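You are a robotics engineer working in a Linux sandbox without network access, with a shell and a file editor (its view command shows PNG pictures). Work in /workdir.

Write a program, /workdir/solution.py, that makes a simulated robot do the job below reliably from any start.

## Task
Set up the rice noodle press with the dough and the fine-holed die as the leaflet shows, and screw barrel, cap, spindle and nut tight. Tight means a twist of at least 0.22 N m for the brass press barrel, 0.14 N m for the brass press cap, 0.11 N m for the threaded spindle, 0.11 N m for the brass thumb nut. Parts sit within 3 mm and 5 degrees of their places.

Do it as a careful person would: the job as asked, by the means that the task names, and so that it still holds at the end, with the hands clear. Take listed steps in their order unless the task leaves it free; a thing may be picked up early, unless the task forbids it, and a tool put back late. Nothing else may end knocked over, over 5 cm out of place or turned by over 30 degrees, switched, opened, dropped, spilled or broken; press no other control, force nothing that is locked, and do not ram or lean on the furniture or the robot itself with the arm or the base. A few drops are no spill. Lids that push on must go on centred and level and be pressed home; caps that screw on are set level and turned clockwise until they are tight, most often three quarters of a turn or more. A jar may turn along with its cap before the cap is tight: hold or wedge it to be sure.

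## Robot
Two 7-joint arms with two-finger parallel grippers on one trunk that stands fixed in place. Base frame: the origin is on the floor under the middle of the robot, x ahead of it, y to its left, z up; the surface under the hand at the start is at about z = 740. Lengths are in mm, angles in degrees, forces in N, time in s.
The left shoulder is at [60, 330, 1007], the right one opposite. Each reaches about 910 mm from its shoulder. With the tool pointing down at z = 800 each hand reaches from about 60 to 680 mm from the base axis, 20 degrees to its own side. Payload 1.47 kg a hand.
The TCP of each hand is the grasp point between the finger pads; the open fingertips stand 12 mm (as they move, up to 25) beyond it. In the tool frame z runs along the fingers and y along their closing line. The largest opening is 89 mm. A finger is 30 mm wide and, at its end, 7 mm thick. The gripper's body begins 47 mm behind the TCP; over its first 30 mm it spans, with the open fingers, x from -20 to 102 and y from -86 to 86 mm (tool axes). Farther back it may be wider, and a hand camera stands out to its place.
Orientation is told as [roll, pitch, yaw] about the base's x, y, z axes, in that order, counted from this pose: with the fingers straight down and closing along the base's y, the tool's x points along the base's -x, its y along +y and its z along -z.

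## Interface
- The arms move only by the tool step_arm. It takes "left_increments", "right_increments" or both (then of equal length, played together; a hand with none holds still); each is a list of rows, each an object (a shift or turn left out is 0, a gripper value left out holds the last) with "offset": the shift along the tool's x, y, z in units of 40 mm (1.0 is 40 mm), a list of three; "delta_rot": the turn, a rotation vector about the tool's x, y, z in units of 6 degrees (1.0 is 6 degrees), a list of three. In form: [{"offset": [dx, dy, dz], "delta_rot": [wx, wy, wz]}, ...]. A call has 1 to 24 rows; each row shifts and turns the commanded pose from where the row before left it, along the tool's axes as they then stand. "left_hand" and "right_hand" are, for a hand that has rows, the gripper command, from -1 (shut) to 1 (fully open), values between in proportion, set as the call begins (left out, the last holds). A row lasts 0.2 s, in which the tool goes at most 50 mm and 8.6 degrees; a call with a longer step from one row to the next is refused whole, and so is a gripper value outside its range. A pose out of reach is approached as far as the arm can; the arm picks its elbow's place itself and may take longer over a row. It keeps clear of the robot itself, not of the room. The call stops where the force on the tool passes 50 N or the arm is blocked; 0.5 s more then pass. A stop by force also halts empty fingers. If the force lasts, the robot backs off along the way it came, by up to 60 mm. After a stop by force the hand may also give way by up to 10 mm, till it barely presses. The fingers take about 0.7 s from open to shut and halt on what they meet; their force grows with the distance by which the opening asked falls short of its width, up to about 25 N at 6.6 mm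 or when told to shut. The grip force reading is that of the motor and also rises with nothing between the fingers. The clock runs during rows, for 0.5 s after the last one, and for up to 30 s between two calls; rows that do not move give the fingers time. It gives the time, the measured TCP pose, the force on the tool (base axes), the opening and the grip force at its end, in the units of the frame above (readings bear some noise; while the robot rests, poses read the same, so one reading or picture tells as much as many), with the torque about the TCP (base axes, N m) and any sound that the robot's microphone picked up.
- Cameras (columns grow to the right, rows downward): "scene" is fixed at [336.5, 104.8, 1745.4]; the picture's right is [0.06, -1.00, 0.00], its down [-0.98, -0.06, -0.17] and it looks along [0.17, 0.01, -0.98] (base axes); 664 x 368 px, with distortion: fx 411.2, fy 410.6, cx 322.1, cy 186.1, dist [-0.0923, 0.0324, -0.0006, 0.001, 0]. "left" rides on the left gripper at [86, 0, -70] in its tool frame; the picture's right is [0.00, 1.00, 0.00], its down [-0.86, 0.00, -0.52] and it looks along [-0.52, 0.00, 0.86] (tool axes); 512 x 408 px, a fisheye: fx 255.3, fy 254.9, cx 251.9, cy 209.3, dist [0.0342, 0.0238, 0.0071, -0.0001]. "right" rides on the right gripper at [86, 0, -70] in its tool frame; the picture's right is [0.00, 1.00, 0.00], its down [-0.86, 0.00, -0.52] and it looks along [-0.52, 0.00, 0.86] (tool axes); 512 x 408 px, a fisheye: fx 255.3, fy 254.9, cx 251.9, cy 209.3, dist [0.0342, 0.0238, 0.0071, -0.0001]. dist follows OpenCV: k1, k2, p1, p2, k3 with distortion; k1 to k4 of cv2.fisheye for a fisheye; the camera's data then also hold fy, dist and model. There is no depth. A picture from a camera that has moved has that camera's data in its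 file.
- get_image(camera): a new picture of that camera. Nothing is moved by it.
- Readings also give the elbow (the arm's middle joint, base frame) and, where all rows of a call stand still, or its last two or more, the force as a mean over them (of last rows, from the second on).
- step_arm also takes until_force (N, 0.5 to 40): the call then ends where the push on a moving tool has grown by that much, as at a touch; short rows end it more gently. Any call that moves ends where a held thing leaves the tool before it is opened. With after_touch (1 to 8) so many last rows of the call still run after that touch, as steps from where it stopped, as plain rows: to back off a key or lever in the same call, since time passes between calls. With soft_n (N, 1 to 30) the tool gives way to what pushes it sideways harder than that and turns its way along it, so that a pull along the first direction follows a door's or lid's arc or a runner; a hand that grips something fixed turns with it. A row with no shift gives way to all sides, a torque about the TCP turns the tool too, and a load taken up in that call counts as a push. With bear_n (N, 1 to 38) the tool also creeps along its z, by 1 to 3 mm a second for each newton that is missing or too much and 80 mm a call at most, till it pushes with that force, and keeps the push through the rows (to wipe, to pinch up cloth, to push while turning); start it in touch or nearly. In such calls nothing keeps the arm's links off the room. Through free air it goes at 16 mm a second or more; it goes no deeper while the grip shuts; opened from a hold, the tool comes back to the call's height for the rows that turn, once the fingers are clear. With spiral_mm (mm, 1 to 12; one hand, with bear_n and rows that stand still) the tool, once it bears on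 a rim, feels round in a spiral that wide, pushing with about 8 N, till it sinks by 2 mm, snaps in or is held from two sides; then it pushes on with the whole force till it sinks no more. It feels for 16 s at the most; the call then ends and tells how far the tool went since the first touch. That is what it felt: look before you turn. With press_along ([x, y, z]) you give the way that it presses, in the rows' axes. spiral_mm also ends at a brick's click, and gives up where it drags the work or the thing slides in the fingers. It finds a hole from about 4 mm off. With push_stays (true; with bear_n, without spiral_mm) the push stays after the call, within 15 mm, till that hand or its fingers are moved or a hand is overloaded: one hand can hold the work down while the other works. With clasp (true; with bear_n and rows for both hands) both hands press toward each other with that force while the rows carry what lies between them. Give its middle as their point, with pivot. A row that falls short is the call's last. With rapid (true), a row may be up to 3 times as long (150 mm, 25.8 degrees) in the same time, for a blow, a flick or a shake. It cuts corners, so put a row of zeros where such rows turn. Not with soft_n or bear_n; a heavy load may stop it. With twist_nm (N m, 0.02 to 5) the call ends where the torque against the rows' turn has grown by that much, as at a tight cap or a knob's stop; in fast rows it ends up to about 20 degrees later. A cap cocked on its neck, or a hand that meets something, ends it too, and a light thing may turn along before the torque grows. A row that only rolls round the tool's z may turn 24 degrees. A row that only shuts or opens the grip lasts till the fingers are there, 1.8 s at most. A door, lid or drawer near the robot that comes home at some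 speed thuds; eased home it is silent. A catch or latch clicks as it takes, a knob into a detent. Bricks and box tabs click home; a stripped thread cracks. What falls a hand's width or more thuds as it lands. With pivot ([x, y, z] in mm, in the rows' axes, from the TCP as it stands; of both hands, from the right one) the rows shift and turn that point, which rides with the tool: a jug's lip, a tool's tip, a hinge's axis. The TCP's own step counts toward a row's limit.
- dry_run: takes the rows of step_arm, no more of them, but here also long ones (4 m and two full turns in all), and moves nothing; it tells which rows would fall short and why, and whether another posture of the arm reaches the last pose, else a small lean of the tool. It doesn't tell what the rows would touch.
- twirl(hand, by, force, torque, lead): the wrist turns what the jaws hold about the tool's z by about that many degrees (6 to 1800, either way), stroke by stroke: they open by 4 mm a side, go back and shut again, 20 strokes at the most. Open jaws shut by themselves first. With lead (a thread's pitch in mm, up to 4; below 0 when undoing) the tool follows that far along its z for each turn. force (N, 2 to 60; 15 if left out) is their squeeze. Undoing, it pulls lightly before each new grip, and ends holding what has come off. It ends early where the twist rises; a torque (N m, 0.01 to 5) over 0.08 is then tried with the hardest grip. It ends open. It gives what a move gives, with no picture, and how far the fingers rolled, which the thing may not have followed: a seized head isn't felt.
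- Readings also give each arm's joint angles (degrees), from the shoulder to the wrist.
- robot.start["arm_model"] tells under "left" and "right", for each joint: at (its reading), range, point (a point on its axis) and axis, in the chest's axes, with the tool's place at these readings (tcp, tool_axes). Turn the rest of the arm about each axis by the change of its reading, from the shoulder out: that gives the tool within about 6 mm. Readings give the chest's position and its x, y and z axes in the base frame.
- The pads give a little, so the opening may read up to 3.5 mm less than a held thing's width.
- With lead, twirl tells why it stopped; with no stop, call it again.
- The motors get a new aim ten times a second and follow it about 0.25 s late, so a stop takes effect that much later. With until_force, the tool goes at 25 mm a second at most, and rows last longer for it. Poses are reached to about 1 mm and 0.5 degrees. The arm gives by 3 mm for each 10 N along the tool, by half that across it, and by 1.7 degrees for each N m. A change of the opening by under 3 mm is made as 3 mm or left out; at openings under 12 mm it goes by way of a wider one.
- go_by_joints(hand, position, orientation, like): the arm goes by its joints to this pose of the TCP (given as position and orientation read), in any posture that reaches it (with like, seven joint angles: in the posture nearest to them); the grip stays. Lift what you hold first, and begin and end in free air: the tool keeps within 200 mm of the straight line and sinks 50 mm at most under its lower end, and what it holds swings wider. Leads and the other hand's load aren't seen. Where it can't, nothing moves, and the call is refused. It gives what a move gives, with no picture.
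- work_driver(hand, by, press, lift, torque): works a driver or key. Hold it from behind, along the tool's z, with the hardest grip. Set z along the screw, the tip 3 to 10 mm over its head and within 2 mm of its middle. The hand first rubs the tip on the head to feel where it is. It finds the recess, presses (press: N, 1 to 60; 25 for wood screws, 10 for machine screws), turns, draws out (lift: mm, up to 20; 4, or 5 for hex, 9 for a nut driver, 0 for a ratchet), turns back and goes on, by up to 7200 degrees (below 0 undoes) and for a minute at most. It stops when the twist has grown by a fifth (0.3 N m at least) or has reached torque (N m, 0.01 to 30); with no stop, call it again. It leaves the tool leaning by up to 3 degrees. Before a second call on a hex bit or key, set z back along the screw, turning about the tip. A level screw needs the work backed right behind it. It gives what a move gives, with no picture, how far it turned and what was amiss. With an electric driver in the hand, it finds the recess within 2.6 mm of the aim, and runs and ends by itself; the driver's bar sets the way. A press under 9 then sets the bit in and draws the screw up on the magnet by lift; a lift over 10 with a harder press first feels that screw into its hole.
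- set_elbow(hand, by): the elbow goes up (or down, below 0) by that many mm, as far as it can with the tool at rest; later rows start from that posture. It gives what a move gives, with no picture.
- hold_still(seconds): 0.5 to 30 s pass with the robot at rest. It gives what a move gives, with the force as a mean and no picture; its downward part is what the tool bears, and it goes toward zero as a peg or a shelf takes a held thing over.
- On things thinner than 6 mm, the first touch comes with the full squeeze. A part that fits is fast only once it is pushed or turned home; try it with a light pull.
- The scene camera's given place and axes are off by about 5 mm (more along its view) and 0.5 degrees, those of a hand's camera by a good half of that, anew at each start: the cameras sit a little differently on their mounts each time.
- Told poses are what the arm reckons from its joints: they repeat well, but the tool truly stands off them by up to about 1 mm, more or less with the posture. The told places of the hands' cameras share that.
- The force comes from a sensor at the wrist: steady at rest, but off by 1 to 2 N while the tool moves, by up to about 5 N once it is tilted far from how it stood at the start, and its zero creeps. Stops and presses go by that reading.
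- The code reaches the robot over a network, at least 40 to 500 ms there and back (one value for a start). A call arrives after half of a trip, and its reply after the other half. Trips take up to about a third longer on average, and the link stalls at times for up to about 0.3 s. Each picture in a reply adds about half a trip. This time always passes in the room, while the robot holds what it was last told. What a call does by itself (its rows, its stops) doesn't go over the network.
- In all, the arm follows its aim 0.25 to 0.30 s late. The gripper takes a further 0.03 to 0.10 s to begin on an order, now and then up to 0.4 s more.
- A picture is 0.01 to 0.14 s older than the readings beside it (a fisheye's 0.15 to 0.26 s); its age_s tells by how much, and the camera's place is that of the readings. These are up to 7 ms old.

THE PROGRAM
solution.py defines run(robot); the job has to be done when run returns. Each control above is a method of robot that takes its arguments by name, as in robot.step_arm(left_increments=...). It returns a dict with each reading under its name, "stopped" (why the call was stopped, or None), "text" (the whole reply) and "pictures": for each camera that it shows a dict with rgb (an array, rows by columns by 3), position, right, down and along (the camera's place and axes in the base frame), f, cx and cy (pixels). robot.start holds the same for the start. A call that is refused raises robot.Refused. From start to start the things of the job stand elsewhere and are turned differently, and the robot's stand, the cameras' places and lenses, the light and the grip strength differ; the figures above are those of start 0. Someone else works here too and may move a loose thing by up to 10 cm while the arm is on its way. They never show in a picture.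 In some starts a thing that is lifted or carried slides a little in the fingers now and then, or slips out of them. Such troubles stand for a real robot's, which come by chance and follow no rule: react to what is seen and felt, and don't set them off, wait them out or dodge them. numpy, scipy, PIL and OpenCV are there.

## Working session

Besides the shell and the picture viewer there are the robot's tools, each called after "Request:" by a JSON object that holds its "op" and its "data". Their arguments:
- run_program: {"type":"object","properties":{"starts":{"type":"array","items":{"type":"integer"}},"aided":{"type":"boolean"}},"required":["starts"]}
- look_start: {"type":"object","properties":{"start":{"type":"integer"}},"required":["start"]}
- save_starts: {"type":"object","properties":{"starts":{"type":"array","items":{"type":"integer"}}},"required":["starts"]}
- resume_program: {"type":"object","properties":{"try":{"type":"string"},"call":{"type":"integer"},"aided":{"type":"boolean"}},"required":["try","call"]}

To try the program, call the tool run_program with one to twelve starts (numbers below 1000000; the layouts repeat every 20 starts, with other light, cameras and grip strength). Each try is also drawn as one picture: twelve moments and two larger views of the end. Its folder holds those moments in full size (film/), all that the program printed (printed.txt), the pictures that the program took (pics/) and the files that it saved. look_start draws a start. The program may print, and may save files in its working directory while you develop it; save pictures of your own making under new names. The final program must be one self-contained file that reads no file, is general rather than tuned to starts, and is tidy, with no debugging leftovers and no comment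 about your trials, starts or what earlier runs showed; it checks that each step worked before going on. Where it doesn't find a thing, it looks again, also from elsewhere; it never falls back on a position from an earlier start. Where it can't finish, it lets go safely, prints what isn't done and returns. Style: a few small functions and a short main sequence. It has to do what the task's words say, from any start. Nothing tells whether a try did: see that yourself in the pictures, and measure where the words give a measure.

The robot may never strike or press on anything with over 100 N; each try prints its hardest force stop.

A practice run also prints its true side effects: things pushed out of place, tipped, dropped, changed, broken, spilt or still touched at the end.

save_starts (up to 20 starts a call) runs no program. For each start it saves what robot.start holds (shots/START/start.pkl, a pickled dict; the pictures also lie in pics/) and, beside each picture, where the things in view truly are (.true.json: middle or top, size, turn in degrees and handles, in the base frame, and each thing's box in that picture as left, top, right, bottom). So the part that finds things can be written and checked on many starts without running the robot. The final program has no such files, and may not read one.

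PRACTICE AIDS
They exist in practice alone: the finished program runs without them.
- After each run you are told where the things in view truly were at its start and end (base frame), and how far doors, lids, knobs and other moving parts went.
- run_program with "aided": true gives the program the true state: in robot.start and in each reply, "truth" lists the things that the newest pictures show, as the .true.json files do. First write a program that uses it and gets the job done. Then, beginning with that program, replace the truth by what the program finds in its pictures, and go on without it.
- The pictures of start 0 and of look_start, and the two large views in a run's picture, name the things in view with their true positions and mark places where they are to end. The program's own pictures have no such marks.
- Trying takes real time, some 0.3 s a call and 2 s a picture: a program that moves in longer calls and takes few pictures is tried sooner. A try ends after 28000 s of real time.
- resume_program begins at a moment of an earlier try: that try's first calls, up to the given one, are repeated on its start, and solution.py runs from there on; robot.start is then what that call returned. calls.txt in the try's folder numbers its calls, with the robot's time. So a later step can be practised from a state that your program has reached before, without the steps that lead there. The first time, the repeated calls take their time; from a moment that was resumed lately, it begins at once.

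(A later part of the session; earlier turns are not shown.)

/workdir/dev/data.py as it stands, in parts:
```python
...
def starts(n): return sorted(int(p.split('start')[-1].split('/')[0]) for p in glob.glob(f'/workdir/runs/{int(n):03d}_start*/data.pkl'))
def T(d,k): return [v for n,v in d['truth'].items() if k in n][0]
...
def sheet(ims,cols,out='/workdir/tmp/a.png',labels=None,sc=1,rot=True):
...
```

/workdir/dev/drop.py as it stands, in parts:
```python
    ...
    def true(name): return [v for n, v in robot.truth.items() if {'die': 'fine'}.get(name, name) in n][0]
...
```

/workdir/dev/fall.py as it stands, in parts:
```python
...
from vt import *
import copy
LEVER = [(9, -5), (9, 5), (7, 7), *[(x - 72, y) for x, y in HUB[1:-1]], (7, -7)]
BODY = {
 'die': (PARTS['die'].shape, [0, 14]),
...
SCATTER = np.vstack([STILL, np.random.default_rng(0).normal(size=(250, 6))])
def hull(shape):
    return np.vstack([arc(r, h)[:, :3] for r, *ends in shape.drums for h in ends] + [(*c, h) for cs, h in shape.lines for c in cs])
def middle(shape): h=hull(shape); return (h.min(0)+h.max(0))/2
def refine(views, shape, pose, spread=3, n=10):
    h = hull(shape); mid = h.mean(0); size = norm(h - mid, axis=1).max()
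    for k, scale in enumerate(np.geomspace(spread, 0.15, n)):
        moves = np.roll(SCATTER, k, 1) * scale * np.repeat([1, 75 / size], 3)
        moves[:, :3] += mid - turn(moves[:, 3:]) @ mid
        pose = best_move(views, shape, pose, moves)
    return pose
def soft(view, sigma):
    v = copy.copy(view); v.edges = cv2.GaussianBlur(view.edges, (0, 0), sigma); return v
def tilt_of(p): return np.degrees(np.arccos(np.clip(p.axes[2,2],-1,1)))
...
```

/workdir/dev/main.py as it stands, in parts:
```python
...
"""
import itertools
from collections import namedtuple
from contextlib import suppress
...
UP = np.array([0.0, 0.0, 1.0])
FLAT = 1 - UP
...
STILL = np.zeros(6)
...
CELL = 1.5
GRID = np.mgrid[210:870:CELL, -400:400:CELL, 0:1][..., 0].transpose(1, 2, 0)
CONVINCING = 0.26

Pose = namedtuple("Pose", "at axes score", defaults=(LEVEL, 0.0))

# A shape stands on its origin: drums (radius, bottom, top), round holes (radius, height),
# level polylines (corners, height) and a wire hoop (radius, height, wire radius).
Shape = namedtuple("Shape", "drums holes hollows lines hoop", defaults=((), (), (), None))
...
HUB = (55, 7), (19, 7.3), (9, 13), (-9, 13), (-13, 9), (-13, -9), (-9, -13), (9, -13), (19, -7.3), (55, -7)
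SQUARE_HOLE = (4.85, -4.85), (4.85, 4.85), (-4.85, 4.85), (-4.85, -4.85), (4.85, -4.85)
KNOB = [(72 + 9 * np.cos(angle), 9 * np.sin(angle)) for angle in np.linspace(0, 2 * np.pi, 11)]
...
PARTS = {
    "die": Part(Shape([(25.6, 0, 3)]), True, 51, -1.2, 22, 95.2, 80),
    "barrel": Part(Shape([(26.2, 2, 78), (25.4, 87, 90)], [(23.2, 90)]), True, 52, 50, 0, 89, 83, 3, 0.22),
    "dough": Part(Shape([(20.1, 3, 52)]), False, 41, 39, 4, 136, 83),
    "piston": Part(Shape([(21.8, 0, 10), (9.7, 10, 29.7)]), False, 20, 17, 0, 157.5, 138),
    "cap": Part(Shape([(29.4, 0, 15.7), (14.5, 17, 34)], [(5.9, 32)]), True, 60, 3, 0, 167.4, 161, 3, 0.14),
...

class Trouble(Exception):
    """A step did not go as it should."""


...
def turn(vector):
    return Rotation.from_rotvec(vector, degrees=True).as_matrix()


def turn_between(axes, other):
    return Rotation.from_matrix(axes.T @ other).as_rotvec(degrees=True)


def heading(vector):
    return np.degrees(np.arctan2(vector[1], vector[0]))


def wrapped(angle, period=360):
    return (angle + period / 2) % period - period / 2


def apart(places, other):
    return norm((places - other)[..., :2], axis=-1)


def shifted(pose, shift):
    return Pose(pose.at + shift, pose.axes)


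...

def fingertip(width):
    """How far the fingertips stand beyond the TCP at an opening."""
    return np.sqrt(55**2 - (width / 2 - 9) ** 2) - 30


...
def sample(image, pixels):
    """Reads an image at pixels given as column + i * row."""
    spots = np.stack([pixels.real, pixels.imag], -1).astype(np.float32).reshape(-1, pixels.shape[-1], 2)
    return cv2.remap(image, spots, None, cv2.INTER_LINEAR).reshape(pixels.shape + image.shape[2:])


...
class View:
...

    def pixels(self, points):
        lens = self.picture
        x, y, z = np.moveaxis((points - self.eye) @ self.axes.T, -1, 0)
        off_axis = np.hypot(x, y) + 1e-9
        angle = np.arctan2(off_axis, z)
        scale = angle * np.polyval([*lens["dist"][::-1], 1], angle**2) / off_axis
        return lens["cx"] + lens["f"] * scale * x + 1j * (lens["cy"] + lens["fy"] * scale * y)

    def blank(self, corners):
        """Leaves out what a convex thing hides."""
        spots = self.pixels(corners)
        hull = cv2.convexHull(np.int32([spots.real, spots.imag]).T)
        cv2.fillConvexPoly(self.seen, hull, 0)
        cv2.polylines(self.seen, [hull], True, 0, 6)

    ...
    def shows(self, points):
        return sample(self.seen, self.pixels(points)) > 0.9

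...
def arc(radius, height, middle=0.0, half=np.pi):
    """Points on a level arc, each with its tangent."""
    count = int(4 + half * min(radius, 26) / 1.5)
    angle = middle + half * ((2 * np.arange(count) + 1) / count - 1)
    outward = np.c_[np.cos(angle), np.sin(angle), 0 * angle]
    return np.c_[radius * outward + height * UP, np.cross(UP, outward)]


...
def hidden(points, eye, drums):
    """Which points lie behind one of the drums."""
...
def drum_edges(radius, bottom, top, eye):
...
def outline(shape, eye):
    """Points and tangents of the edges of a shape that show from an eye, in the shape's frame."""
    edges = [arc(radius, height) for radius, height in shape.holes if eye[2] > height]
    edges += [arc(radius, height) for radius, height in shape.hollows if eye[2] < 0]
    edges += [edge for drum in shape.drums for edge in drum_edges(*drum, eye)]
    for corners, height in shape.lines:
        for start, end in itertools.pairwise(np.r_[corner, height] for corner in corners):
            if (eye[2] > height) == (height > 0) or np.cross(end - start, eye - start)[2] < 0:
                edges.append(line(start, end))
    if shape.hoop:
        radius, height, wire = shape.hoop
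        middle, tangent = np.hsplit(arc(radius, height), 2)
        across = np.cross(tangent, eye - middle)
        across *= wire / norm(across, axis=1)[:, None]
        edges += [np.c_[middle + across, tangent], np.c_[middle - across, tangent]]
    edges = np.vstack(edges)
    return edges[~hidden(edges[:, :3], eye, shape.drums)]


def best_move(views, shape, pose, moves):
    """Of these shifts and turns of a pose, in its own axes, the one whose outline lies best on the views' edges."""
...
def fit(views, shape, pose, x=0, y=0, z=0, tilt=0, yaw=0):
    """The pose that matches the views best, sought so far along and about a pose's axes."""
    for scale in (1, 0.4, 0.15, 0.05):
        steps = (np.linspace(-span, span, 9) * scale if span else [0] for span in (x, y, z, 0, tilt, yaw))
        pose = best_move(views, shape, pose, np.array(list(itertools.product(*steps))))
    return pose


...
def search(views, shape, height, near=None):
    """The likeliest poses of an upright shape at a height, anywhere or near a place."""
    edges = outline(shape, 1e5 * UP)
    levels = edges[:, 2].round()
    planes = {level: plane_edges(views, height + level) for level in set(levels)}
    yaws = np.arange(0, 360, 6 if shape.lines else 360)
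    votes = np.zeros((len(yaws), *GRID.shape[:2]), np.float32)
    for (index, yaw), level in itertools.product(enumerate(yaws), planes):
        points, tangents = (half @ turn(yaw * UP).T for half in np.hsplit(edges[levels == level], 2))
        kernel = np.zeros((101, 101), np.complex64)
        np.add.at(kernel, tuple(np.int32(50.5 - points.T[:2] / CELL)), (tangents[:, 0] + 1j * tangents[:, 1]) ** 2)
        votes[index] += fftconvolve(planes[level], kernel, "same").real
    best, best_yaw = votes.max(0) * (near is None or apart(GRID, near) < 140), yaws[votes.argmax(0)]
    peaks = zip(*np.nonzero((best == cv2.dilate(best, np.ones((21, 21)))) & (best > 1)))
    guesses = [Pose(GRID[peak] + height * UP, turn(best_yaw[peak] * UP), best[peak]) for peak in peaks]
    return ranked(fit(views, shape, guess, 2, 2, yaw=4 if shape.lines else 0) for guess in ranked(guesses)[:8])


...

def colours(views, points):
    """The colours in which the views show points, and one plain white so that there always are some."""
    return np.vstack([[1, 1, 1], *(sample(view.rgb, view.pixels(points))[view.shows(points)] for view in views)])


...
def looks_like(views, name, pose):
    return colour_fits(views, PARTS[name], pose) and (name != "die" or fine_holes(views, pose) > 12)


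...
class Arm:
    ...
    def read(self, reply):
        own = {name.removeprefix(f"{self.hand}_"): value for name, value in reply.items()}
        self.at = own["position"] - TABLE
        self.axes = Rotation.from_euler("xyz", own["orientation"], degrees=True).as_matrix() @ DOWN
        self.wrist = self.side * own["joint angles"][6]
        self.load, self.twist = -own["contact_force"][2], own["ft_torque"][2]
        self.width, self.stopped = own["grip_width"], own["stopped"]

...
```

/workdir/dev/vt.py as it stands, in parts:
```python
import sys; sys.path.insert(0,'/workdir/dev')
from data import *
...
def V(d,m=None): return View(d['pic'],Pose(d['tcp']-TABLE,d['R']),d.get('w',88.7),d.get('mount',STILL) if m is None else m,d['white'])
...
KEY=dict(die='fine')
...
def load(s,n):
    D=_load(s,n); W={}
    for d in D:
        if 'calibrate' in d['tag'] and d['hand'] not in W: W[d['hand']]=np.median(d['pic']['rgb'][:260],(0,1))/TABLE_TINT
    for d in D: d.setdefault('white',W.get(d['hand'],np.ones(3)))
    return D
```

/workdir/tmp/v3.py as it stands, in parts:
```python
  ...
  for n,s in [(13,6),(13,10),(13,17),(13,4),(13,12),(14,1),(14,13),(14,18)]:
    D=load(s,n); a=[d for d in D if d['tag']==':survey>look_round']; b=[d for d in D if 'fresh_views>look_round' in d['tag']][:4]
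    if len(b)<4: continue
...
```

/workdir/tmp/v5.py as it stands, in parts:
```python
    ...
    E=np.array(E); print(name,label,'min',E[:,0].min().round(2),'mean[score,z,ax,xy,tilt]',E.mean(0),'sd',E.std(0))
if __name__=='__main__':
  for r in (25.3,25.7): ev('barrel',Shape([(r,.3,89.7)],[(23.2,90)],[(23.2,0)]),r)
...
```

```bash
cd /workdir; cat > tmp/v9.py <<'E'
import sys; sys.path.insert(0,'/workdir/dev')
from vt import *
def newcomers(before, after, brass):
    cells, votes, count = GRID + 12 * UP, 0, 0
    for pair in zip(before, after):
        old, new = (np.log(cv2.GaussianBlur(sample(v.rgb, v.pixels(cells)), (0,0), 1.2) + 0.05) for v in pair)
        seen = pair[0].shows(cells) & pair[1].shows(cells)
        hue = np.diff(new)
        changed = (norm(np.diff(new - old), axis=2) > 0.08) | ((new - old).mean(2) > 0.25)
        like = hue[..., 1] < -0.5 if brass else norm(hue, axis=2) < 0.1
        votes, count = votes + (seen & changed & like), count + seen
    return np.float32(votes / (count + 0.5))
if __name__=='__main__':
  ims=[];L=[]
  for n,s in [(13,6),(13,17),(14,1),(14,13),(14,18),(14,19)]:
   D=load(s,n); a=[V(d) for d in D if d['tag']==':survey>look_round']; b=[d for d in D if 'fresh_views>look_round' in d['tag'] and 'survey' not in d['tag']][:4]
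   for brass in (1,0):
    m=newcomers(a,[V(d) for d in b],brass)
    im=np.uint8(np.dstack([np.clip(m*255,0,255)]*3)).copy()
    for k in PARTS:
        if PARTS[k].brass!=brass: continue
        c=T(b[-1],KEY.get(k,k))['centre']; cv2.putText(im,k[:3],(int((c[1]+400)/CELL),int((c[0]-210)/CELL)),0,.4,(255,60,60),1)
    ims.append(im); L.append(f"{n} {s} {brass} {b[0]['tcp'][2]-740:.0f}")
  sheet(ims,4,labels=L,rot=False,sc=.85)
E
python tmp/v9.py
```

```text
(no output)
```

View /workdir/tmp/a.png

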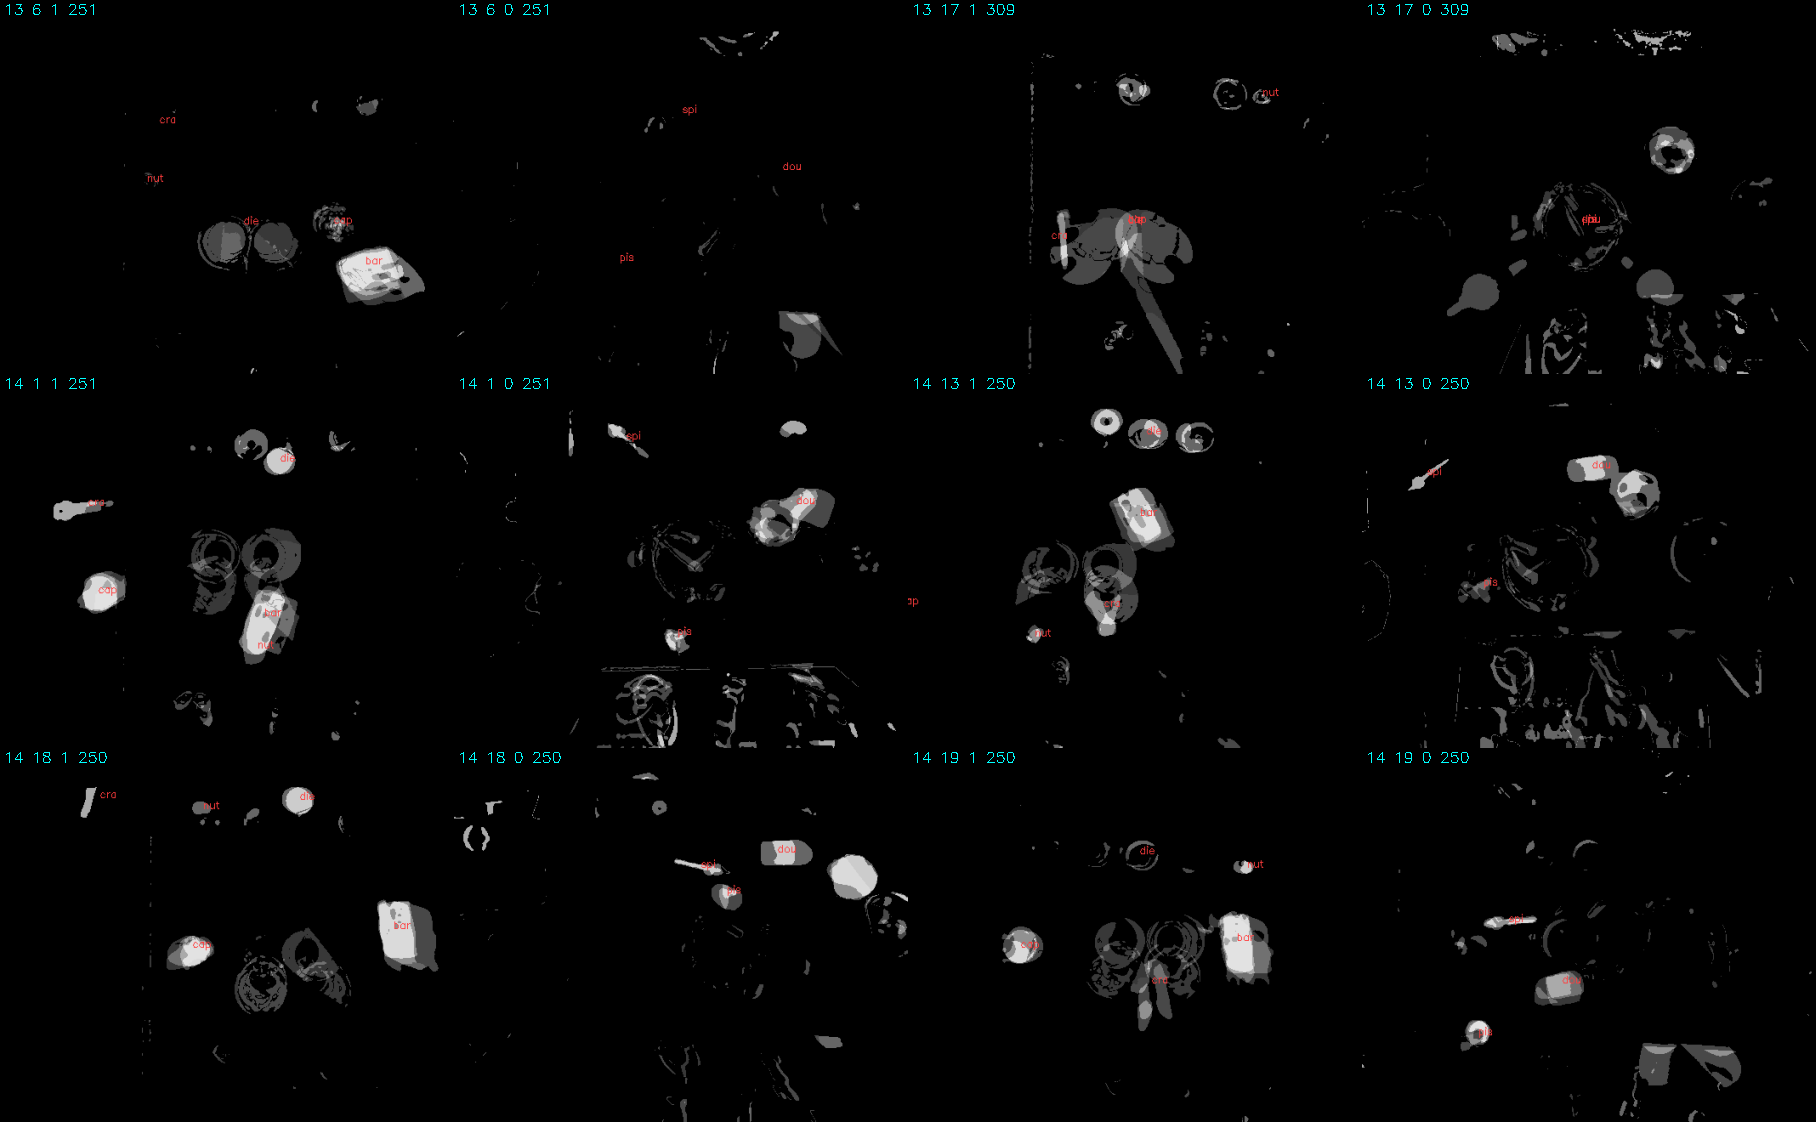

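```bash
cd /workdir; cat >> dev/fall.py <<'E'
Body = namedtuple("Body", "shape rests")
BODY = {
 'die': Body(PARTS['die'].shape, [(0, 0)]),
 'barrel': Body(Shape([(25.4, 0, 90)], [(23.2, 90)], [(23.2, 0)]), [(0, 0), (90, 0)]),
 'dough': Body(Shape([(19.8, 1.5, 53)]), [(0, 0), (90, 0)]),
 'piston': Body(PARTS['piston'].shape, [(0, 0), (123, 0)]),
 'cap': Body(PARTS['cap'].shape._replace(hollows=[(26, 0)]), [(0, 0), (129, 0), (180, 0)]),
 'spindle': Body(Shape([(3, 0, 62), (11.5, 62, 76), (4, 76, 85), (2.6, 85, 97)]), [(0, 0), (87, 0)]),
 'crank': Body(Shape([(9, 12, 48)], lines=[(LEVER, 0), (LEVER, 10)]), [(0, 0), (90, 0), (-90, 0), (180, -30), (125, -15), (-125, -15)]),
 'nut': Body(Shape([(9, 0, 4), (12.4, 4, 14.8)], [(3.1, 14.8)], [(3.1, 0)]), [(0, 0), (90, 0), (180, 0)]),
}
def peaks(image, least):
    spots = np.argwhere((image == cv2.dilate(image, np.ones((21, 21)))) & (image > least))
    return sorted(map(tuple, spots), key=lambda spot: -image[spot])
def new_spots(before, after, brass):
    cells, votes, count = GRID + 12 * UP, 0, 0.5
    for pair in zip(before, after):
        old, new = (np.log(cv2.GaussianBlur(sample(view.rgb, view.pixels(cells)), (0, 0), 1.2) + 0.05) for view in pair)
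        seen = pair[0].shows(cells) & pair[1].shows(cells)
        changed = (norm(np.diff(new - old), axis=2) > 0.08) | ((new - old).mean(2) > 0.25)
        alike = np.diff(new)[..., 1] < -0.5 if brass else norm(np.diff(new), axis=2) < 0.1
        votes, count = votes + (seen & changed & alike), count + seen
    return [GRID[spot] for spot in peaks(cv2.GaussianBlur((votes / count) ** 2, (0, 0), 7), 0.03)]
def by_score(poses): return sorted(poses, key=lambda p: -p.score)
def lying_near(views, body, spot, sigma=2):
    blurred, corners = [soft(view, sigma) for view in views], hull(body.shape)
    shifts = np.mgrid[-24:25:4, -24:25:4, 0:13:12].reshape(3, -1).T
    guesses = []
    for roll, pitch in body.rests:
        for yaw in range(0, 360, 15 if roll % 180 or body.shape.lines else 360):
            axes = Rotation.from_euler("xyz", (roll, pitch, yaw), degrees=True).as_matrix()
            placed = corners @ axes.T
            pose = Pose(spot - placed.mean(0) * FLAT - placed.min(0) * UP, axes)
            guesses.append(best_move(blurred, body.shape, pose, np.c_[shifts @ axes, 0 * shifts]))
    return by_score(refine(views, body.shape, refine(blurred, body.shape, guess, 5, 4), 2, 6) for guess in by_score(guesses)[:4])[0]
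E
cat > tmp/w1.py <<'E'
import sys; sys.path.insert(0,'/workdir/dev')
from fall import *
from multiprocessing import Pool
F=pickle.load(open('/workdir/tmp/fallen.pkl','rb'))
def err(n,p,q):
    m=middle(BODY[n][0]); c=p.axes[:,2]@q.axes[:,2]
    if n in('barrel','dough','die'): c=abs(c)
    return norm(p.at+p.axes@m-q.at-q.axes@m), np.degrees(np.arccos(np.clip(c,-1,1)))
def job(s):
    D=load(s,14); a=[V(d) for d in D if d['tag']==':survey>look_round']; bd=[d for d in D if d['tag']==':fresh_views>look_round'][:4]; b=[V(d) for d in bd]; out=[]
    for s_,n,t,p in F:
        if s_!=s: continue
        p=Pose(*p); t0=time.time()
        others=np.array([T(bd[-1],KEY.get(k,k))['centre'] for k in PARTS if k!=n and PARTS[k].brass==PARTS[n].brass])
        S=[x for x in new_spots(a,b,PARTS[n].brass) if apart(others,x).min()>min(40,apart(x,np.array(t['centre'])))][:5]
        R=[lying_near(b,BODY[n],x,1.5) for x in S]
        line=f"{n} {s} t{t['tilt']} "+' | '.join(f"d{apart(x,np.array(t['centre'])):.0f} {r.score:.2f}"+(" e%.0f/%.0f"%err(n,p,r) if apart(x,np.array(t['centre']))<45 else '') for x,r in zip(S,R))
        x=min(S,key=lambda x:apart(x,np.array(t['centre'])),default=None)
        if x is not None and apart(x,np.array(t['centre']))<45:
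            r=lying_near([V(d) for d in D if d['tag']==n+':close'],BODY[n],x); line+="  CLOSE %.2f e%.0f/%.0f"%(r.score,*err(n,p,r))
        out.append(line+f" {time.time()-t0:.0f}s")
    return out
if __name__=='__main__': print('\n'.join(sorted(sum(Pool(2).map(job,starts(14)),[]))))
E
time OMP_NUM_THREADS=1 python tmp/w1.py
```

```text
barrel 1 t90 d22 0.45 e1/1 | d306 0.28 | d80 0.16 | d327 0.34 | d145 0.20  CLOSE 0.54 e0/0 8s
barrel 11 t90 d18 0.51 e4/1 | d325 0.37 | d332 0.40 | d177 0.23 | d133 0.20  CLOSE 0.54 e1/0 8s
barrel 13 t90 d26 0.56 e1/1 | d170 0.25 | d162 0.36 | d117 0.18 | d222 0.18  CLOSE 0.49 e1/0 8s
barrel 15 t90 d27 0.51 e2/0 | d34 0.51 e2/0 | d82 0.16 | d326 0.32 | d307 0.29  CLOSE 0.55 e1/0 8s
barrel 16 t90 d8 0.59 e2/1 | d279 0.19 | d390 0.23 | d109 0.16 | d112 0.16  CLOSE 0.56 e1/0 8s
barrel 18 t90 d23 0.57 e3/1 | d172 0.18 | d146 0.16 | d320 0.60 | d234 0.18  CLOSE 0.58 e1/0 8s
barrel 19 t86 d24 0.51 e1/2 | d19 0.51 e2/2 | d202 0.16 | d232 0.19 | d97 0.19  CLOSE 0.59 e1/0 9s
barrel 2 t90 d24 0.56 e2/1 | d26 0.56 e2/1 | d270 0.16 | d459 0.25 | d266 0.13  CLOSE 0.56 e1/0 10s
barrel 3 t90 d31 0.58 e1/1 | d66 0.30 | d253 0.23 | d391 0.19 | d466 0.50  CLOSE 0.57 e1/0 9s
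barrel 7 t63 d14 0.21 e23/29 | d333 0.39 | d148 0.16 | d110 0.24 | d366 0.30  CLOSE 0.51 e1/2 8s
barrel 8 t90 d18 0.53 e1/0 | d96 0.19 | d162 0.20 | d130 0.25 | d345 0.35  CLOSE 0.54 e1/0 9s
cap 11 t129 d9 0.51 e2/1 | d145 0.48 | d334 0.49 | d287 0.33 | d205 0.19  CLOSE 0.55 e0/1 8s
cap 13 t147 d488 0.24 | d586 0.52 | d397 0.22 | d241 0.12 | d635 0.22 7s
cap 15 t180 d8 0.52 e1/7 | d238 0.20 | d263 0.43 | d353 0.46 | d211 0.25  CLOSE 0.56 e1/0 8s
cap 16 t129 d12 0.47 e0/1 | d137 0.36 | d84 0.19 | d303 0.16 | d262 0.21  CLOSE 0.59 e0/0 8s
cap 18 t129 d10 0.52 e1/1 | d204 0.20 | d228 0.20 | d256 0.50 | d171 0.17  CLOSE 0.59 e0/0 8s
cap 2 t180 d18 0.56 e3/4 | d22 0.56 e3/4 | d274 0.17 | d252 0.38 | d268 0.16  CLOSE 0.60 e0/0 9s
cap 3 t129 d8 0.57 e2/1 | d554 0.26 | d252 0.21 | d106 0.19 | d228 0.48  CLOSE 0.60 e0/0 9s
cap 5 t180 d408 0.23 | d14 0.54 e2/4 | d115 0.21 | d239 0.20 | d272 0.20  CLOSE 0.57 e1/1 9s
cap 8 t125 d8 0.54 e2/4 | d322 0.22 | d208 0.21 | d271 0.22 | d390 0.51  CLOSE 0.54 e0/0 8s
crank 1 t26 d39 0.35 e34/164 | d293 0.35 | d320 0.20 | d450 0.32 | d224 0.21  CLOSE 0.29 e23/19 34s
crank 11 t0 d130 0.30 | d325 0.27 | d295 0.24 | d227 0.19 | d227 0.23 31s
crank 13 t150 d322 0.47 | d24 0.36 e54/36 | d335 0.32 | d59 0.28 | d130 0.19  CLOSE 0.36 e50/68 30s
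crank 15 t91 d36 0.38 e38/177 | d231 0.19 | d41 0.35 e32/90 | d107 0.29 | d186 0.18  CLOSE 0.38 e39/176 30s
crank 16 t88 d179 0.28 | d36 0.40 e2/2 | d41 0.43 e1/2 | d378 0.18 | d340 0.20  CLOSE 0.42 e8/12 34s
crank 18 t123 d20 0.49 e4/21 | d474 0.20 | d490 0.21 | d270 0.37 | d467 0.35  CLOSE 0.52 e1/1 29s
crank 19 t173 d48 0.36 | d24 0.21 e28/60 | d101 0.23 | d73 0.18 | d78 0.21  CLOSE 0.25 e6/25 37s
crank 2 t90 d40 0.36 e12/11 | d27 0.55 e0/3 | d207 0.18 | d293 0.29 | d183 0.20  CLOSE 0.53 e0/0 41s
crank 3 t87 d656 0.27 | d38 0.43 e6/10 | d32 0.48 e3/2 | d351 0.23 | d206 0.21  CLOSE 0.51 e1/3 37s
crank 7 t90 d22 0.46 e2/2 | d148 0.42 | d184 0.22 | d127 0.16 | d190 0.34  CLOSE 0.46 e0/0 34s
crank 8 t0 d27 0.29 e75/104 | d145 0.20 | d191 0.20 | d143 0.16 | d131 0.36  CLOSE 0.29 e4/6 35s
die 1 t15 d1 0.72 e1/3 | d73 0.83 | d198 0.25 | d102 0.86 | d232 0.21  CLOSE 0.77 e0/0 1s
die 11 t0 d90 0.71 | d19 0.70 e1/7 | d108 0.73 | d162 0.32 | d219 0.28  CLOSE 0.83 e0/1 1s
die 13 t0 d69 0.67 | d15 0.84 e1/1 | d68 0.82 | d259 0.31 | d330 0.17  CLOSE 0.81 e0/0 1s
die 15 t0 d272 0.22 | d47 0.39 | d20 0.77 e0/2 | d69 0.77 | d229 0.28  CLOSE 0.80 e0/1 1s
die 16 t0 d3 0.79 e2/2 | d90 0.78 | d220 0.25 | d176 0.16 | d160 0.23  CLOSE 0.79 e0/0 1s
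die 18 t13 d2 0.73 e1/2 | d302 0.26 | d297 0.25 | d88 0.85 | d345 0.27  CLOSE 0.74 e0/0 1s
die 19 t0 d275 0.30 | d177 0.20 | d203 0.15 | d18 0.82 e1/2 | d240 0.33  CLOSE 0.76 e0/0 1s
die 2 t0 d16 0.86 e1/0 | d273 0.19 | d417 0.33 | d235 0.21 | d242 0.27  CLOSE 0.79 e0/1 1s
die 3 t14 d499 0.27 | d0 0.70 e1/2 | d223 0.20 | d224 0.23 | d67 0.87  CLOSE 0.70 e0/1 1s
die 5 t0 d295 0.31 | d188 0.15 | d288 0.22 | d264 0.22 | d85 0.77 1s
die 7 t0 d23 0.79 e1/1 | d69 0.81 | d301 0.22 | d259 0.22 | d100 0.64  CLOSE 0.77 e0/0 1s
die 8 t14 d3 0.72 e1/2 | d204 0.25 | d220 0.22 | d187 0.17 | d69 0.89  CLOSE 0.72 e0/1 1s
dough 1 t109 d13 0.53 e4/5 | d76 0.21 | d134 0.37 | d490 0.20 | d434 0.39  CLOSE 0.60 e2/2 4s
dough 11 t90 d10 0.48 e2/0 | d90 0.28 | d411 0.35 | d282 0.34 | d432 0.30  CLOSE 0.66 e1/1 4s
dough 13 t90 d3 0.53 e0/1 | d77 0.21 | d467 0.19 | d527 0.17 | d447 0.24  CLOSE 0.53 e1/1 5s
dough 15 t107 d4 0.55 e2/4 | d319 0.34 | d311 0.25 | d172 0.34 | d461 0.20  CLOSE 0.60 e1/2 4s
dough 16 t90 d4 0.54 e3/2 | d90 0.24 | d140 0.25 | d46 0.54 | d66 0.28  CLOSE 0.59 e1/0 4s
dough 18 t90 d131 0.27 | d14 0.61 e3/1 | d243 0.23 | d512 0.28 | d548 0.28  CLOSE 0.63 e3/9 4s
dough 19 t90 d6 0.40 e2/5 | d207 0.23 | d303 0.28 | d192 0.33 | d333 0.30  CLOSE 0.48 e1/11 5s
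dough 2 t90 d5 0.50 e3/2 | d546 0.20 | d148 0.20 | d528 0.32 | d147 0.20  CLOSE 0.61 e1/0 5s
dough 3 t99 d110 0.26 | d23 0.54 e2/2 | d294 0.35 | d380 0.30 | d441 0.29  CLOSE 0.55 e1/0 4s
dough 7 t90 d198 0.21 | d4 0.50 e2/1 | d236 0.32 | d486 0.26 | d397 0.13  CLOSE 0.55 e2/2 4s
dough 8 t90 d14 0.25 e8/9 | d336 0.17 | d306 0.24 | d613 0.28 | d463 0.19  CLOSE 0.22 e1/1 5s
nut 1 t180 d362 0.41 | d136 0.22 | d384 0.26 | d178 0.16 | d167 0.19 4s
nut 13 t90 d396 0.39 | d443 0.28 | d4 0.37 e4/63 | d185 0.20 | d93 0.19  CLOSE 0.32 e2/83 4s
nut 16 t0 d148 0.39 | d266 0.33 | d86 0.17 | d44 0.19 e104/86 | d11 0.21 e77/96  CLOSE 0.24 e69/91 5s
nut 18 t0 d4 0.66 e1/11 | d339 0.16 | d347 0.17 | d88 0.39 | d352 0.28  CLOSE 0.64 e1/10 5s
nut 19 t180 d2 0.58 e5/169 | d309 0.36 | d288 0.17 | d196 0.18 | d323 0.28  CLOSE 0.57 e0/1 5s
nut 7 t90 d1 0.37 e3/71 | d239 0.28 | d344 0.26 | d277 0.14 | d377 0.32  CLOSE 0.30 e4/89 5s
nut 8 t90 d1 0.41 e5/95 | d173 0.19 | d293 0.17 | d235 0.18 | d382 0.37  CLOSE 0.40 e0/0 6s
piston 1 t123 d239 0.25 | d12 0.26 e1/1 | d419 0.45 | d201 0.15 | d331 0.30  CLOSE 0.38 e0/1 5s
piston 13 t123 d319 0.22 | d296 0.20 | d286 0.13 | d5 0.19 e1/1 | d366 0.16  CLOSE 0.44 e0/0 5s
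piston 18 t122 d218 0.26 | d1 0.31 e2/2 | d319 0.26 | d444 0.33 | d469 0.42  CLOSE 0.32 e0/0 4s
piston 5 t123 d605 0.16 | d563 0.18 | d275 0.35 | d586 0.17 | d301 0.19 5s
spindle 1 t92 d289 0.12 | d22 0.30 e2/3 | d298 0.17 | d547 0.20 | d649 0.22  CLOSE 0.26 e2/2 7s
spindle 11 t92 d270 0.11 | d23 0.29 e6/1 | d90 0.15 | d200 0.16 | d113 0.15  CLOSE 0.31 e2/5 6s
spindle 13 t85 d362 0.15 | d21 0.30 e4/3 | d515 0.17 | d493 0.19 | d573 0.12  CLOSE 0.30 e1/3 7s
spindle 15 t84 d187 0.13 | d9 0.29 e2/5 | d27 0.24 e8/3 | d376 0.19 | d222 0.13  CLOSE 0.30 e2/2 6s
spindle 16 t90 d253 0.13 | d473 0.12 | d9 0.29 e5/3 | d302 0.17 | d402 0.17  CLOSE 0.28 e6/0 7s
spindle 18 t84 d260 0.12 | d16 0.30 e4/6 | d367 0.16 | d386 0.18 | d417 0.18  CLOSE 0.26 e5/7 6s
spindle 19 t84 d25 0.31 e3/3 | d17 0.32 e3/2 | d347 0.17 | d437 0.19 | d94 0.25  CLOSE 0.23 e4/10 9s
spindle 2 t116 d582 0.17 | d294 0.12 | d332 0.18 | d336 0.13 | d472 0.15 7s
spindle 5 t0 d283 0.15 | d87 0.27 | d383 0.20 | d243 0.11 | d463 0.14 7s
spindle 7 t95 d394 0.14 | d13 0.35 e1/3 | d495 0.18 | d561 0.15 | d523 0.16  CLOSE 0.17 e54/27 7s
spindle 8 t0 d28 0.36 e1/2 | d61 0.16 | d396 0.18 | d495 0.19 | d540 0.14  CLOSE 0.36 e1/2 7s
real	6m33.135s
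user	11m27.770s
sys	0m35.264s
```

```bash
cd /workdir; grep -ho "G[-1]* [lr] .*" runs/014_start*/printed.txt | cut -c1-200 | head -6; grep -h TROUBLE runs/013_start{4,6,10,17}/printed.txt | cut -c1-200 | grep -v nowhere | head; python - <<'E'
import json,glob,numpy as np
P=[]
for k in range(20):
    t=json.load(open(glob.glob(f'shots/{k}/pics/*scene.true.json')[0])); t=t.get('things',t) if isinstance(t,dict) else t
    P.append([x['centre'][:2] for x in t if 'press stand' in x['name']][0])
P=np.array(P); print(P.T); print(np.hypot(P[:,0]-60,abs(P[:,1])+330).round()); print([(x['name'],x['size']) for x in t])
E
```

```text
G-1 l 200 1 0 124; G1 l 200 3 0 -15; T0 r 200 1 0 -90; T90 r 200 1 0 103; T-90 r 200 0 0 -17; calls 344 time 569.7 cpu 17
G-1 l 200 2 0 68; G1 l 200 1 0 -97; T0 r 200 1 0 -92; T90 r 200 0 0 103; T-90 r 200 1 0 -18; calls 313 time 546.6 cpu 19
G-1 r 200 2 0 -79; G1 r 200 1 0 20; T0 l 200 0 0 110; T90 l 200 1 0 53; T-90 l 200 1 0 -103; calls 338 time 555.8 cpu 18
G1 l 200 1 0 -18; G-1 l 200 3 0 86; T0 r 200 0 0 -65; T90 r 200 1 0 -155; T-90 r 200 0 0 22; calls 337 time 545.8 cpu 19
G1 l 315 3 0 -90; G-1 l 315 1 0 83; T0 r 315 1 0 -75; T90 r 315 1 0 -164; T-90 r 315 1 0 9; calls 371 time 545.0 cpu 21
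G-1 l 200 2 0 72; G1 l 200 1 0 -70; T0 r 200 1 0 -65; T90 r 200 1 0 -157; T-90 r 200 1 0 24; calls 354 time 523.4 cpu 17
TROUBLE 70 111.4 die:line_up>travel stopped in row 4 (left hand): the held thing left the tool; the commanded pose is now the 
TROUBLE 103 134.0 barrel:line_up>travel stopped in row 5 (left hand): the held thing left the tool; the commanded pose is now the 
TROUBLE 24 33.1 :survey>calibrate the views of the stand disagree
TROUBLE 123 207.5 die:line_up>travel stopped in row 4 (left hand): the held thing left the tool; the commanded pose is now the 
TROUBLE 326 623.1 crank:line_up>travel stopped in row 7 (right hand): the held thing left the tool; the commanded pose is now the
TROUBLE 415 850.3 crank:pick the fingers did not close on the crank
TROUBLE 449 935.5 crank:pick the fingers did not close on the crank
TROUBLE 475 989.7 crank:pick the fingers did not close on the crank
TROUBLE 506 1053.2 crank:pick the fingers did not close on the crank
[[625. 530. 588. 538. 511. 570. 609. 573. 555. 548. 638. 504. 572. 544.
  628. 606. 500. 602. 566. 626.]
 [ 89.  16.  23.  37.  39. -63.  28.  18.  30.  30. -25.  84.  11. -81.
   29. -24.  21.  -8.  84. -25.]]
[703. 584. 635. 603. 583. 644. 655. 620. 612. 606. 678. 607. 615. 635.
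 672. 651. 563. 639. 654. 668.]
[('three-legged press stand', [150.0, 159.0, 94.0]), ('fine-holed die', [51.0, 51.0, 3.0]), ('rice dough roll', [41.0, 41.0, 55.0]), ('steel piston', [44.0, 44.0, 30.0]), ('press crank', [93.0, 24.0, 50.0]), ('brass press barrel', [52.0, 52.0, 90.0]), ('brass press cap', [60.0, 60.0, 34.0]), ('threaded spindle', [24.0, 24.0, 97.0]), ('brass thumb nut', [25.0, 25.0, 15.0]), ('tiffin spoon', [5.0, 28.0, 130.0]), ('tiffin fork', [3.0, 22.0, 130.0]), ('wide-holed die', [51.0, 51.0, 3.0]), ('wooden cutlery block', [50.0, 110.0, 36.0]), ('star die', [51.0, 51.0, 3.0]), ('wooden die board', [300.0, 60.0, 36.0]), ('small steel saucer', [86.0, 82.0, 10.0])]
```

```bash
cd /workdir; python - <<'E'
s=open('dev/main.py').read()
def rep(a,b,n=1):
    global s
    assert s.count(a)==n,(s.count(a),a)
    s=s.replace(a,b)
def between(a,b,new):
    global s
    i=s.index(a); j=s.index(b,i); s=s[:i]+new+s[j:]

rep("import itertools\n","import copy\nimport itertools\n")
rep("CONVINCING = 0.26\n","CONVINCING = 0.26\nSCATTER = np.vstack([STILL, np.random.default_rng(0).normal(size=(250, 6))])\n")
between("# A shape stands on its origin","STAND =",'''# A shape stands on its origin: drums (radius, bottom, top), holes from above and hollows from below
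# (radius, height), level polylines (corners, height) and a wire hoop (radius, height, wire radius).
Shape = namedtuple("Shape", "drums holes hollows lines hoop drums_at", defaults=((), (), (), None, 0 * UP))
''')
rep("SQUARE_HOLE = (","LEVER = (81, -5), (81, 5), (79, 7), *HUB[1:-1], (79, -7)\nSQUARE_HOLE = (")
rep('''

class Trouble(''','''
# A fallen part shows its whole shape, with a match above sure. It rests upright or at one of some
# tilts (roll, pitch), and is then gripped across width with the fingers no nearer its top than pinch.
Fallen = namedtuple("Fallen", "shape sure width pinch tilts")
FALLEN = {
    "die": Fallen(PARTS["die"].shape, 0.5, 51, 10, []),
    "barrel": Fallen(Shape([(25.4, 0, 90)], [(23.2, 90)], [(23.2, 0)]), 0.35, 52, 50, [(90, 0)]),
    "dough": Fallen(Shape([(19.8, 1.5, 53)]), 0.35, 41, 36, [(90, 0)]),
    "piston": Fallen(PARTS["piston"].shape, 0.26, 44, 16, [(123, 0)]),
    "cap": Fallen(PARTS["cap"].shape._replace(hollows=[(26, 0)]), 0.4, 60, 20, [(129, 0), (180, 0)]),
    "spindle": Fallen(Shape([(3, 0, 62), (11.5, 62, 76), (4, 76, 85), (2.6, 85, 97)]), 0.2, 12, 46, [(84, 0)]),
    "crank": Fallen(Shape([(9, 12, 48)], lines=[(LEVER, 0), (LEVER, 10)], drums_at=np.array([72, 0, 0])),
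                    0.36, 18, 50, [(90, 2), (-90, 2), (123, -15), (-123, -15), (180, -30)]),
    "nut": Fallen(Shape([(9, 0, 4), (12.4, 4, 14.8)], [(3.1, 14.8)], [(3.1, 0)]), 0.25, 25, 8, [(90, 0), (180, 0)]),
}


class Trouble(''')
rep('''def wrapped(''','''def bearing(axes):
    """How far a tool is turned about the vertical, leaving aside how it leans."""
    return heading([axes[1, 1] - axes[0, 0], -axes[1, 0] - axes[0, 1]])


def wrapped(''')
rep('''def fingertip(''','''def hull(shape):
    """Points all round a shape, and the middle of them."""
    rims = [arc(radius, height)[:, :3] + shape.drums_at for radius, *ends in shape.drums for height in ends]
    points = np.vstack(rims + [(*corner, height) for corners, height in shape.lines for corner in corners])
    return points, (points.min(0) + points.max(0)) / 2


def toppled(pose):
    return pose.axes[2, 2] < 0.75


def fingertip(''')
rep('''    def pixels(self, points):''','''    def blurred(self):
        view = copy.copy(self)
        view.edges = cv2.GaussianBlur(self.edges, (0, 0), 1.8)
        return view

    def pixels(self, points):''')
rep('''        hull = cv2.convexHull(np.int32([spots.real, spots.imag]).T)
        cv2.fillConvexPoly(self.seen, hull, 0)
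        cv2.polylines(self.seen, [hull], True, 0, 6)''','''        border = cv2.convexHull(np.int32([spots.real, spots.imag]).T)
        cv2.fillConvexPoly(self.seen, border, 0)
        cv2.polylines(self.seen, [border], True, 0, 6)''')
rep("    edges += [edge for drum in shape.drums for edge in drum_edges(*drum, eye)]\n",
    "    for drum in shape.drums:\n        edges += [edge + np.r_[shape.drums_at, 0, 0, 0] for edge in drum_edges(*drum, eye - shape.drums_at)]\n")
rep("return edges[~hidden(edges[:, :3], eye, shape.drums)]","return edges[~hidden(edges[:, :3] - shape.drums_at, eye - shape.drums_at, shape.drums)]")
between("    peaks = zip(*np.nonzero(","def colours(",'''    guesses = [Pose(GRID[peak] + height * UP, turn(best_yaw[peak] * UP)) for peak in peaks(best, 1)[:8]]
    return ranked(fit(views, shape, guess, 2, 2, yaw=4 if shape.lines else 0) for guess in guesses)


def peaks(image, least):
    found = zip(*np.nonzero((image == cv2.dilate(image, np.ones((21, 21)))) & (image > least)))
    return sorted(found, key=lambda peak: -image[peak])


def ranked(poses, least=CONVINCING):
    return sorted((pose for pose in poses if pose.score > least), key=lambda pose: -pose.score)


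def new_spots(before, after, brass):
    """Places on the table where something of brass, or else of no colour, has turned up between two rounds of views."""
    cells, votes, count = GRID + 12 * UP, 0, 0.5
    for pair in zip(before, after):
        old, new = (np.log(cv2.GaussianBlur(sample(view.rgb, view.pixels(cells)), (0, 0), 1.2) + 0.05) for view in pair)
        seen = pair[0].shows(cells) & pair[1].shows(cells)
        changed = (norm(np.diff(new - old), axis=2) > 0.08) | ((new - old).mean(2) > 0.25)
        alike = np.diff(new)[..., 1] < -0.5 if brass else norm(np.diff(new), axis=2) < 0.1
        votes, count = votes + (seen & changed & alike), count + seen
    return [GRID[peak] for peak in peaks(cv2.GaussianBlur((votes / count) ** 2, (0, 0), 7), 0.02)[:8]]


def refine(views, shape, pose, floor, spreads, tilting):
    """Shifts and turns a pose above a floor, ever less widely, to match the views."""
    points, middle = hull(shape)
    swing = 75 / norm(points - middle, axis=1).max()
    for index, spread in enumerate(spreads):
        shifts, turns = np.hsplit(spread * np.roll(SCATTER, index, 1), 2)
        turns = swing * turns * [tilting, tilting, 1] @ pose.axes
        axes = pose.axes @ turn(turns)
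        shifts += (pose.axes - axes) @ middle
        shifts[:, 2] = np.maximum(shifts[:, 2], floor - pose.at[2] - (axes[:, 2] @ points.T).min(1))
        pose = best_move(views, shape, pose, np.c_[shifts @ pose.axes, turns])
    return pose


def resting_near(views, fallen, spot):
    """The likeliest pose of a part that has come to rest near a spot, lying flat unless it clearly leans on something."""
    shape, blurred, guesses = fallen.shape, [view.blurred() for view in views], []
    points, middle = hull(shape)
    span = 45 if shape.lines else 25
    shifts = np.mgrid[-span:span:4.4, -span:span:4.4, 0:13:12].reshape(3, -1).T
    for roll, pitch in [(0, 0), *fallen.tilts]:
        for yaw in range(0, 360, 15 if roll % 180 or shape.lines else 360):
            axes = Rotation.from_euler("xyz", (roll, pitch, yaw), degrees=True).as_matrix()
            pose = Pose(spot - axes @ middle * FLAT - min(points @ axes[2]) * UP, axes)
            guesses.append(best_move(blurred, shape, pose, np.c_[shifts @ axes, 0 * shifts]))
    found = []
    for guess, tilting in itertools.product(ranked(guesses, -1)[:5], (False, True)):
        pose = refine(blurred, shape, guess, spot[2], (5, 4, 3, 2), tilting)
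        pose = refine(views, shape, pose, spot[2], np.geomspace(1.5, 0.2, 6), tilting)
        found.append(pose._replace(score=pose.score - 0.04 * tilting))
    return max(found, key=lambda pose: pose.score)


''')
open('dev/main.py','w').write(s)
E
cat > tmp/w2.py <<'E'
import sys; sys.path.insert(0,'/workdir/dev')
from vt import *
from multiprocessing import Pool
F=pickle.load(open('/workdir/tmp/fallen.pkl','rb'))
def ref(n,p):
    p=Pose(*p); return shifted(p,-72*p.axes[:,0]) if n=='crank' else p
def err(n,p,q):
    m=hull(FALLEN[n].shape)[1]; c=p.axes[:,2]@q.axes[:,2]
    if n in('barrel','dough','die'): c=abs(c)
    return norm(p.at+p.axes@m-q.at-q.axes@m), np.degrees(np.arccos(np.clip(c,-1,1))) if n!='crank' else norm(turn_between(p.axes,q.axes))
def job(s):
    D=load(s,14); out=[]; rng=np.random.default_rng(s)
    for s_,n,t,p in F:
        if s_!=s or n not in sys.argv[1:]: continue
        vs=[V(d) for d in D if d['tag']==n+':close']; t0=time.time()
        r=resting_near(vs,FALLEN[n],(np.array(t['centre'])+rng.uniform(-12,12,3))*FLAT)
        out.append((n,f"{s}:t{t['tilt']} %.2f e%.0f/%.0f"%(r.score,*err(n,ref(n,p),r))+('' if looks_like(vs,n,r) else ' COLOUR')))
    return out
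if __name__=='__main__':
    R=sum(Pool(2).map(job,starts(14)),[])
    for n in sys.argv[1:]: print(n,' | '.join(x for k,x in R if k==n))
E
time OMP_NUM_THREADS=1 python tmp/w2.py die barrel dough piston cap spindle crank nut
```

```text
die 1:t15 0.73 e1/1 | 2:t0 0.79 e0/1 | 3:t14 0.66 e1/1 | 5:t0 0.80 e0/2 | 7:t0 0.76 e0/0 | 8:t14 0.68 e0/0 | 11:t0 0.83 e0/1 | 13:t0 0.81 e0/2 | 15:t0 0.80 e0/1 | 16:t0 0.78 e1/1 | 18:t13 0.69 e0/1 | 19:t0 0.76 e0/1
barrel 1:t90 0.53 e1/1 | 2:t90 0.56 e1/0 | 3:t90 0.57 e2/0 | 7:t63 0.54 e1/0 | 8:t90 0.54 e1/0 | 11:t90 0.54 e2/0 | 13:t90 0.49 e1/1 | 15:t90 0.55 e1/0 | 16:t90 0.56 e1/0 | 18:t90 0.58 e2/0 | 19:t86 0.55 e2/0
dough 1:t109 0.50 e2/11 | 2:t90 0.60 e1/2 | 3:t99 0.51 e1/0 | 7:t90 0.54 e3/1 | 8:t90 0.22 e1/2 | 11:t90 0.61 e4/2 | 13:t90 0.53 e2/1 | 15:t107 0.56 e1/2 | 16:t90 0.59 e1/1 | 18:t90 0.58 e2/2 | 19:t90 0.45 e2/6
piston 1:t123 0.38 e0/1 | 5:t123 0.33 e2/1 | 13:t123 0.43 e1/1 | 18:t122 0.31 e2/2
cap 2:t180 0.61 e1/3 | 3:t129 0.60 e0/0 | 5:t180 0.56 e1/3 | 8:t125 0.45 e2/0 | 11:t129 0.54 e0/1 | 13:t147 0.57 e0/0 | 15:t180 0.56 e1/3 | 16:t129 0.57 e1/1 | 18:t129 0.58 e0/1
spindle 1:t92 0.25 e3/4 | 2:t116 0.28 e3/4 | 5:t0 0.19 e14/20 COLOUR | 7:t95 0.29 e2/2 COLOUR | 8:t0 0.31 e2/2 | 11:t92 0.30 e3/9 | 13:t85 0.30 e3/4 | 15:t84 0.29 e2/2 | 16:t90 0.25 e6/5 | 18:t84 0.24 e4/6 | 19:t84 0.25 e3/3
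crank 1:t26 0.29 e68/139 COLOUR | 2:t90 0.53 e1/1 | 3:t87 0.50 e1/6 | 7:t90 0.44 e1/1 | 8:t0 0.60 e0/2 | 11:t0 0.56 e0/2 | 13:t150 0.53 e0/1 | 15:t91 0.37 e78/54 COLOUR | 16:t88 0.51 e2/3 | 18:t123 0.47 e3/1 | 19:t173 0.24 e20/179
nut 1:t180 0.46 e0/3 | 7:t90 0.31 e4/86 | 8:t90 0.38 e1/2 | 13:t90 0.31 e2/95 | 16:t0 0.29 e56/91 COLOUR | 18:t0 0.64 e2/15 | 19:t180 0.56 e0/3
real	1m13.609s
user	2m0.612s
sys	0m15.920s
```

```bash
cd /workdir; cat > tmp/w3.py <<'E'
import sys; sys.path.insert(0,'/workdir/tmp')
from w2 import *
import main
N={}
def drum_edges(radius, bottom, top, eye):
    near, far = (top, bottom) if eye[2] > bottom else (bottom, top)
    facing, half = np.arctan2(eye[1], eye[0]), np.arccos(radius / max(apart(eye, 0), radius))
    yield arc(radius, near, facing, half) if bottom < eye[2] < top else arc(radius, near)
    if half and top > bottom + 3:
        yield arc(radius, far, facing, half)
        for angle in np.linspace(facing - half, facing + half, N.get(radius,2)):
            x, y = radius * np.cos(angle), radius * np.sin(angle)
            yield line([x, y, bottom], [x, y, top])
main.drum_edges=drum_edges
for k in (2,5,8):
    N.update({12.4:k,11.5:k})
    R=sum(Pool(2).map(job,starts(14)),[])
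    for n in sys.argv[1:]: print(k,n,' | '.join(x for kk,x in R if kk==n))
E
time OMP_NUM_THREADS=1 python tmp/w3.py nut spindle
```

```text
2 nut 1:t180 0.46 e0/3 | 7:t90 0.31 e4/86 | 8:t90 0.38 e1/2 | 13:t90 0.31 e2/95 | 16:t0 0.28 e59/91 COLOUR | 18:t0 0.64 e2/15 | 19:t180 0.56 e0/3
2 spindle 1:t92 0.25 e3/4 | 2:t116 0.20 e7/30 | 5:t0 0.18 e47/83 COLOUR | 7:t95 0.29 e2/2 COLOUR | 8:t0 0.30 e1/0 | 11:t92 0.30 e3/9 | 13:t85 0.30 e3/3 | 15:t84 0.29 e2/2 | 16:t90 0.25 e6/5 | 18:t84 0.24 e4/6 | 19:t84 0.25 e3/3
5 nut 1:t180 0.37 e1/3 | 7:t90 0.27 e1/4 | 8:t90 0.33 e1/2 | 13:t90 0.29 e4/175 | 16:t0 0.18 e70/89 COLOUR | 18:t0 0.52 e1/8 | 19:t180 0.46 e1/3
5 spindle 1:t92 0.26 e4/5 | 2:t116 0.21 e8/3 | 5:t0 0.16 e42/83 COLOUR | 7:t95 0.31 e3/2 COLOUR | 8:t0 0.26 e1/0 | 11:t92 0.31 e3/9 | 13:t85 0.31 e3/4 | 15:t84 0.30 e2/2 | 16:t90 0.25 e6/5 | 18:t84 0.27 e5/4 | 19:t84 0.25 e3/3
8 nut 1:t180 0.32 e1/3 | 7:t90 0.25 e1/4 | 8:t90 0.35 e1/2 | 13:t90 0.29 e3/175 | 16:t0 0.14 e58/89 COLOUR | 18:t0 0.53 e2/10 | 19:t180 0.40 e1/3
8 spindle 1:t92 0.27 e2/5 | 2:t116 0.25 e4/6 | 5:t0 0.15 e62/84 COLOUR | 7:t95 0.29 e2/2 COLOUR | 8:t0 0.25 e1/0 | 11:t92 0.30 e2/8 | 13:t85 0.29 e3/4 | 15:t84 0.29 e2/2 | 16:t90 0.28 e6/5 | 18:t84 0.27 e4/6 | 19:t84 0.26 e3/3
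real	0m27.491s
user	0m49.773s
sys	0m0.544s
```

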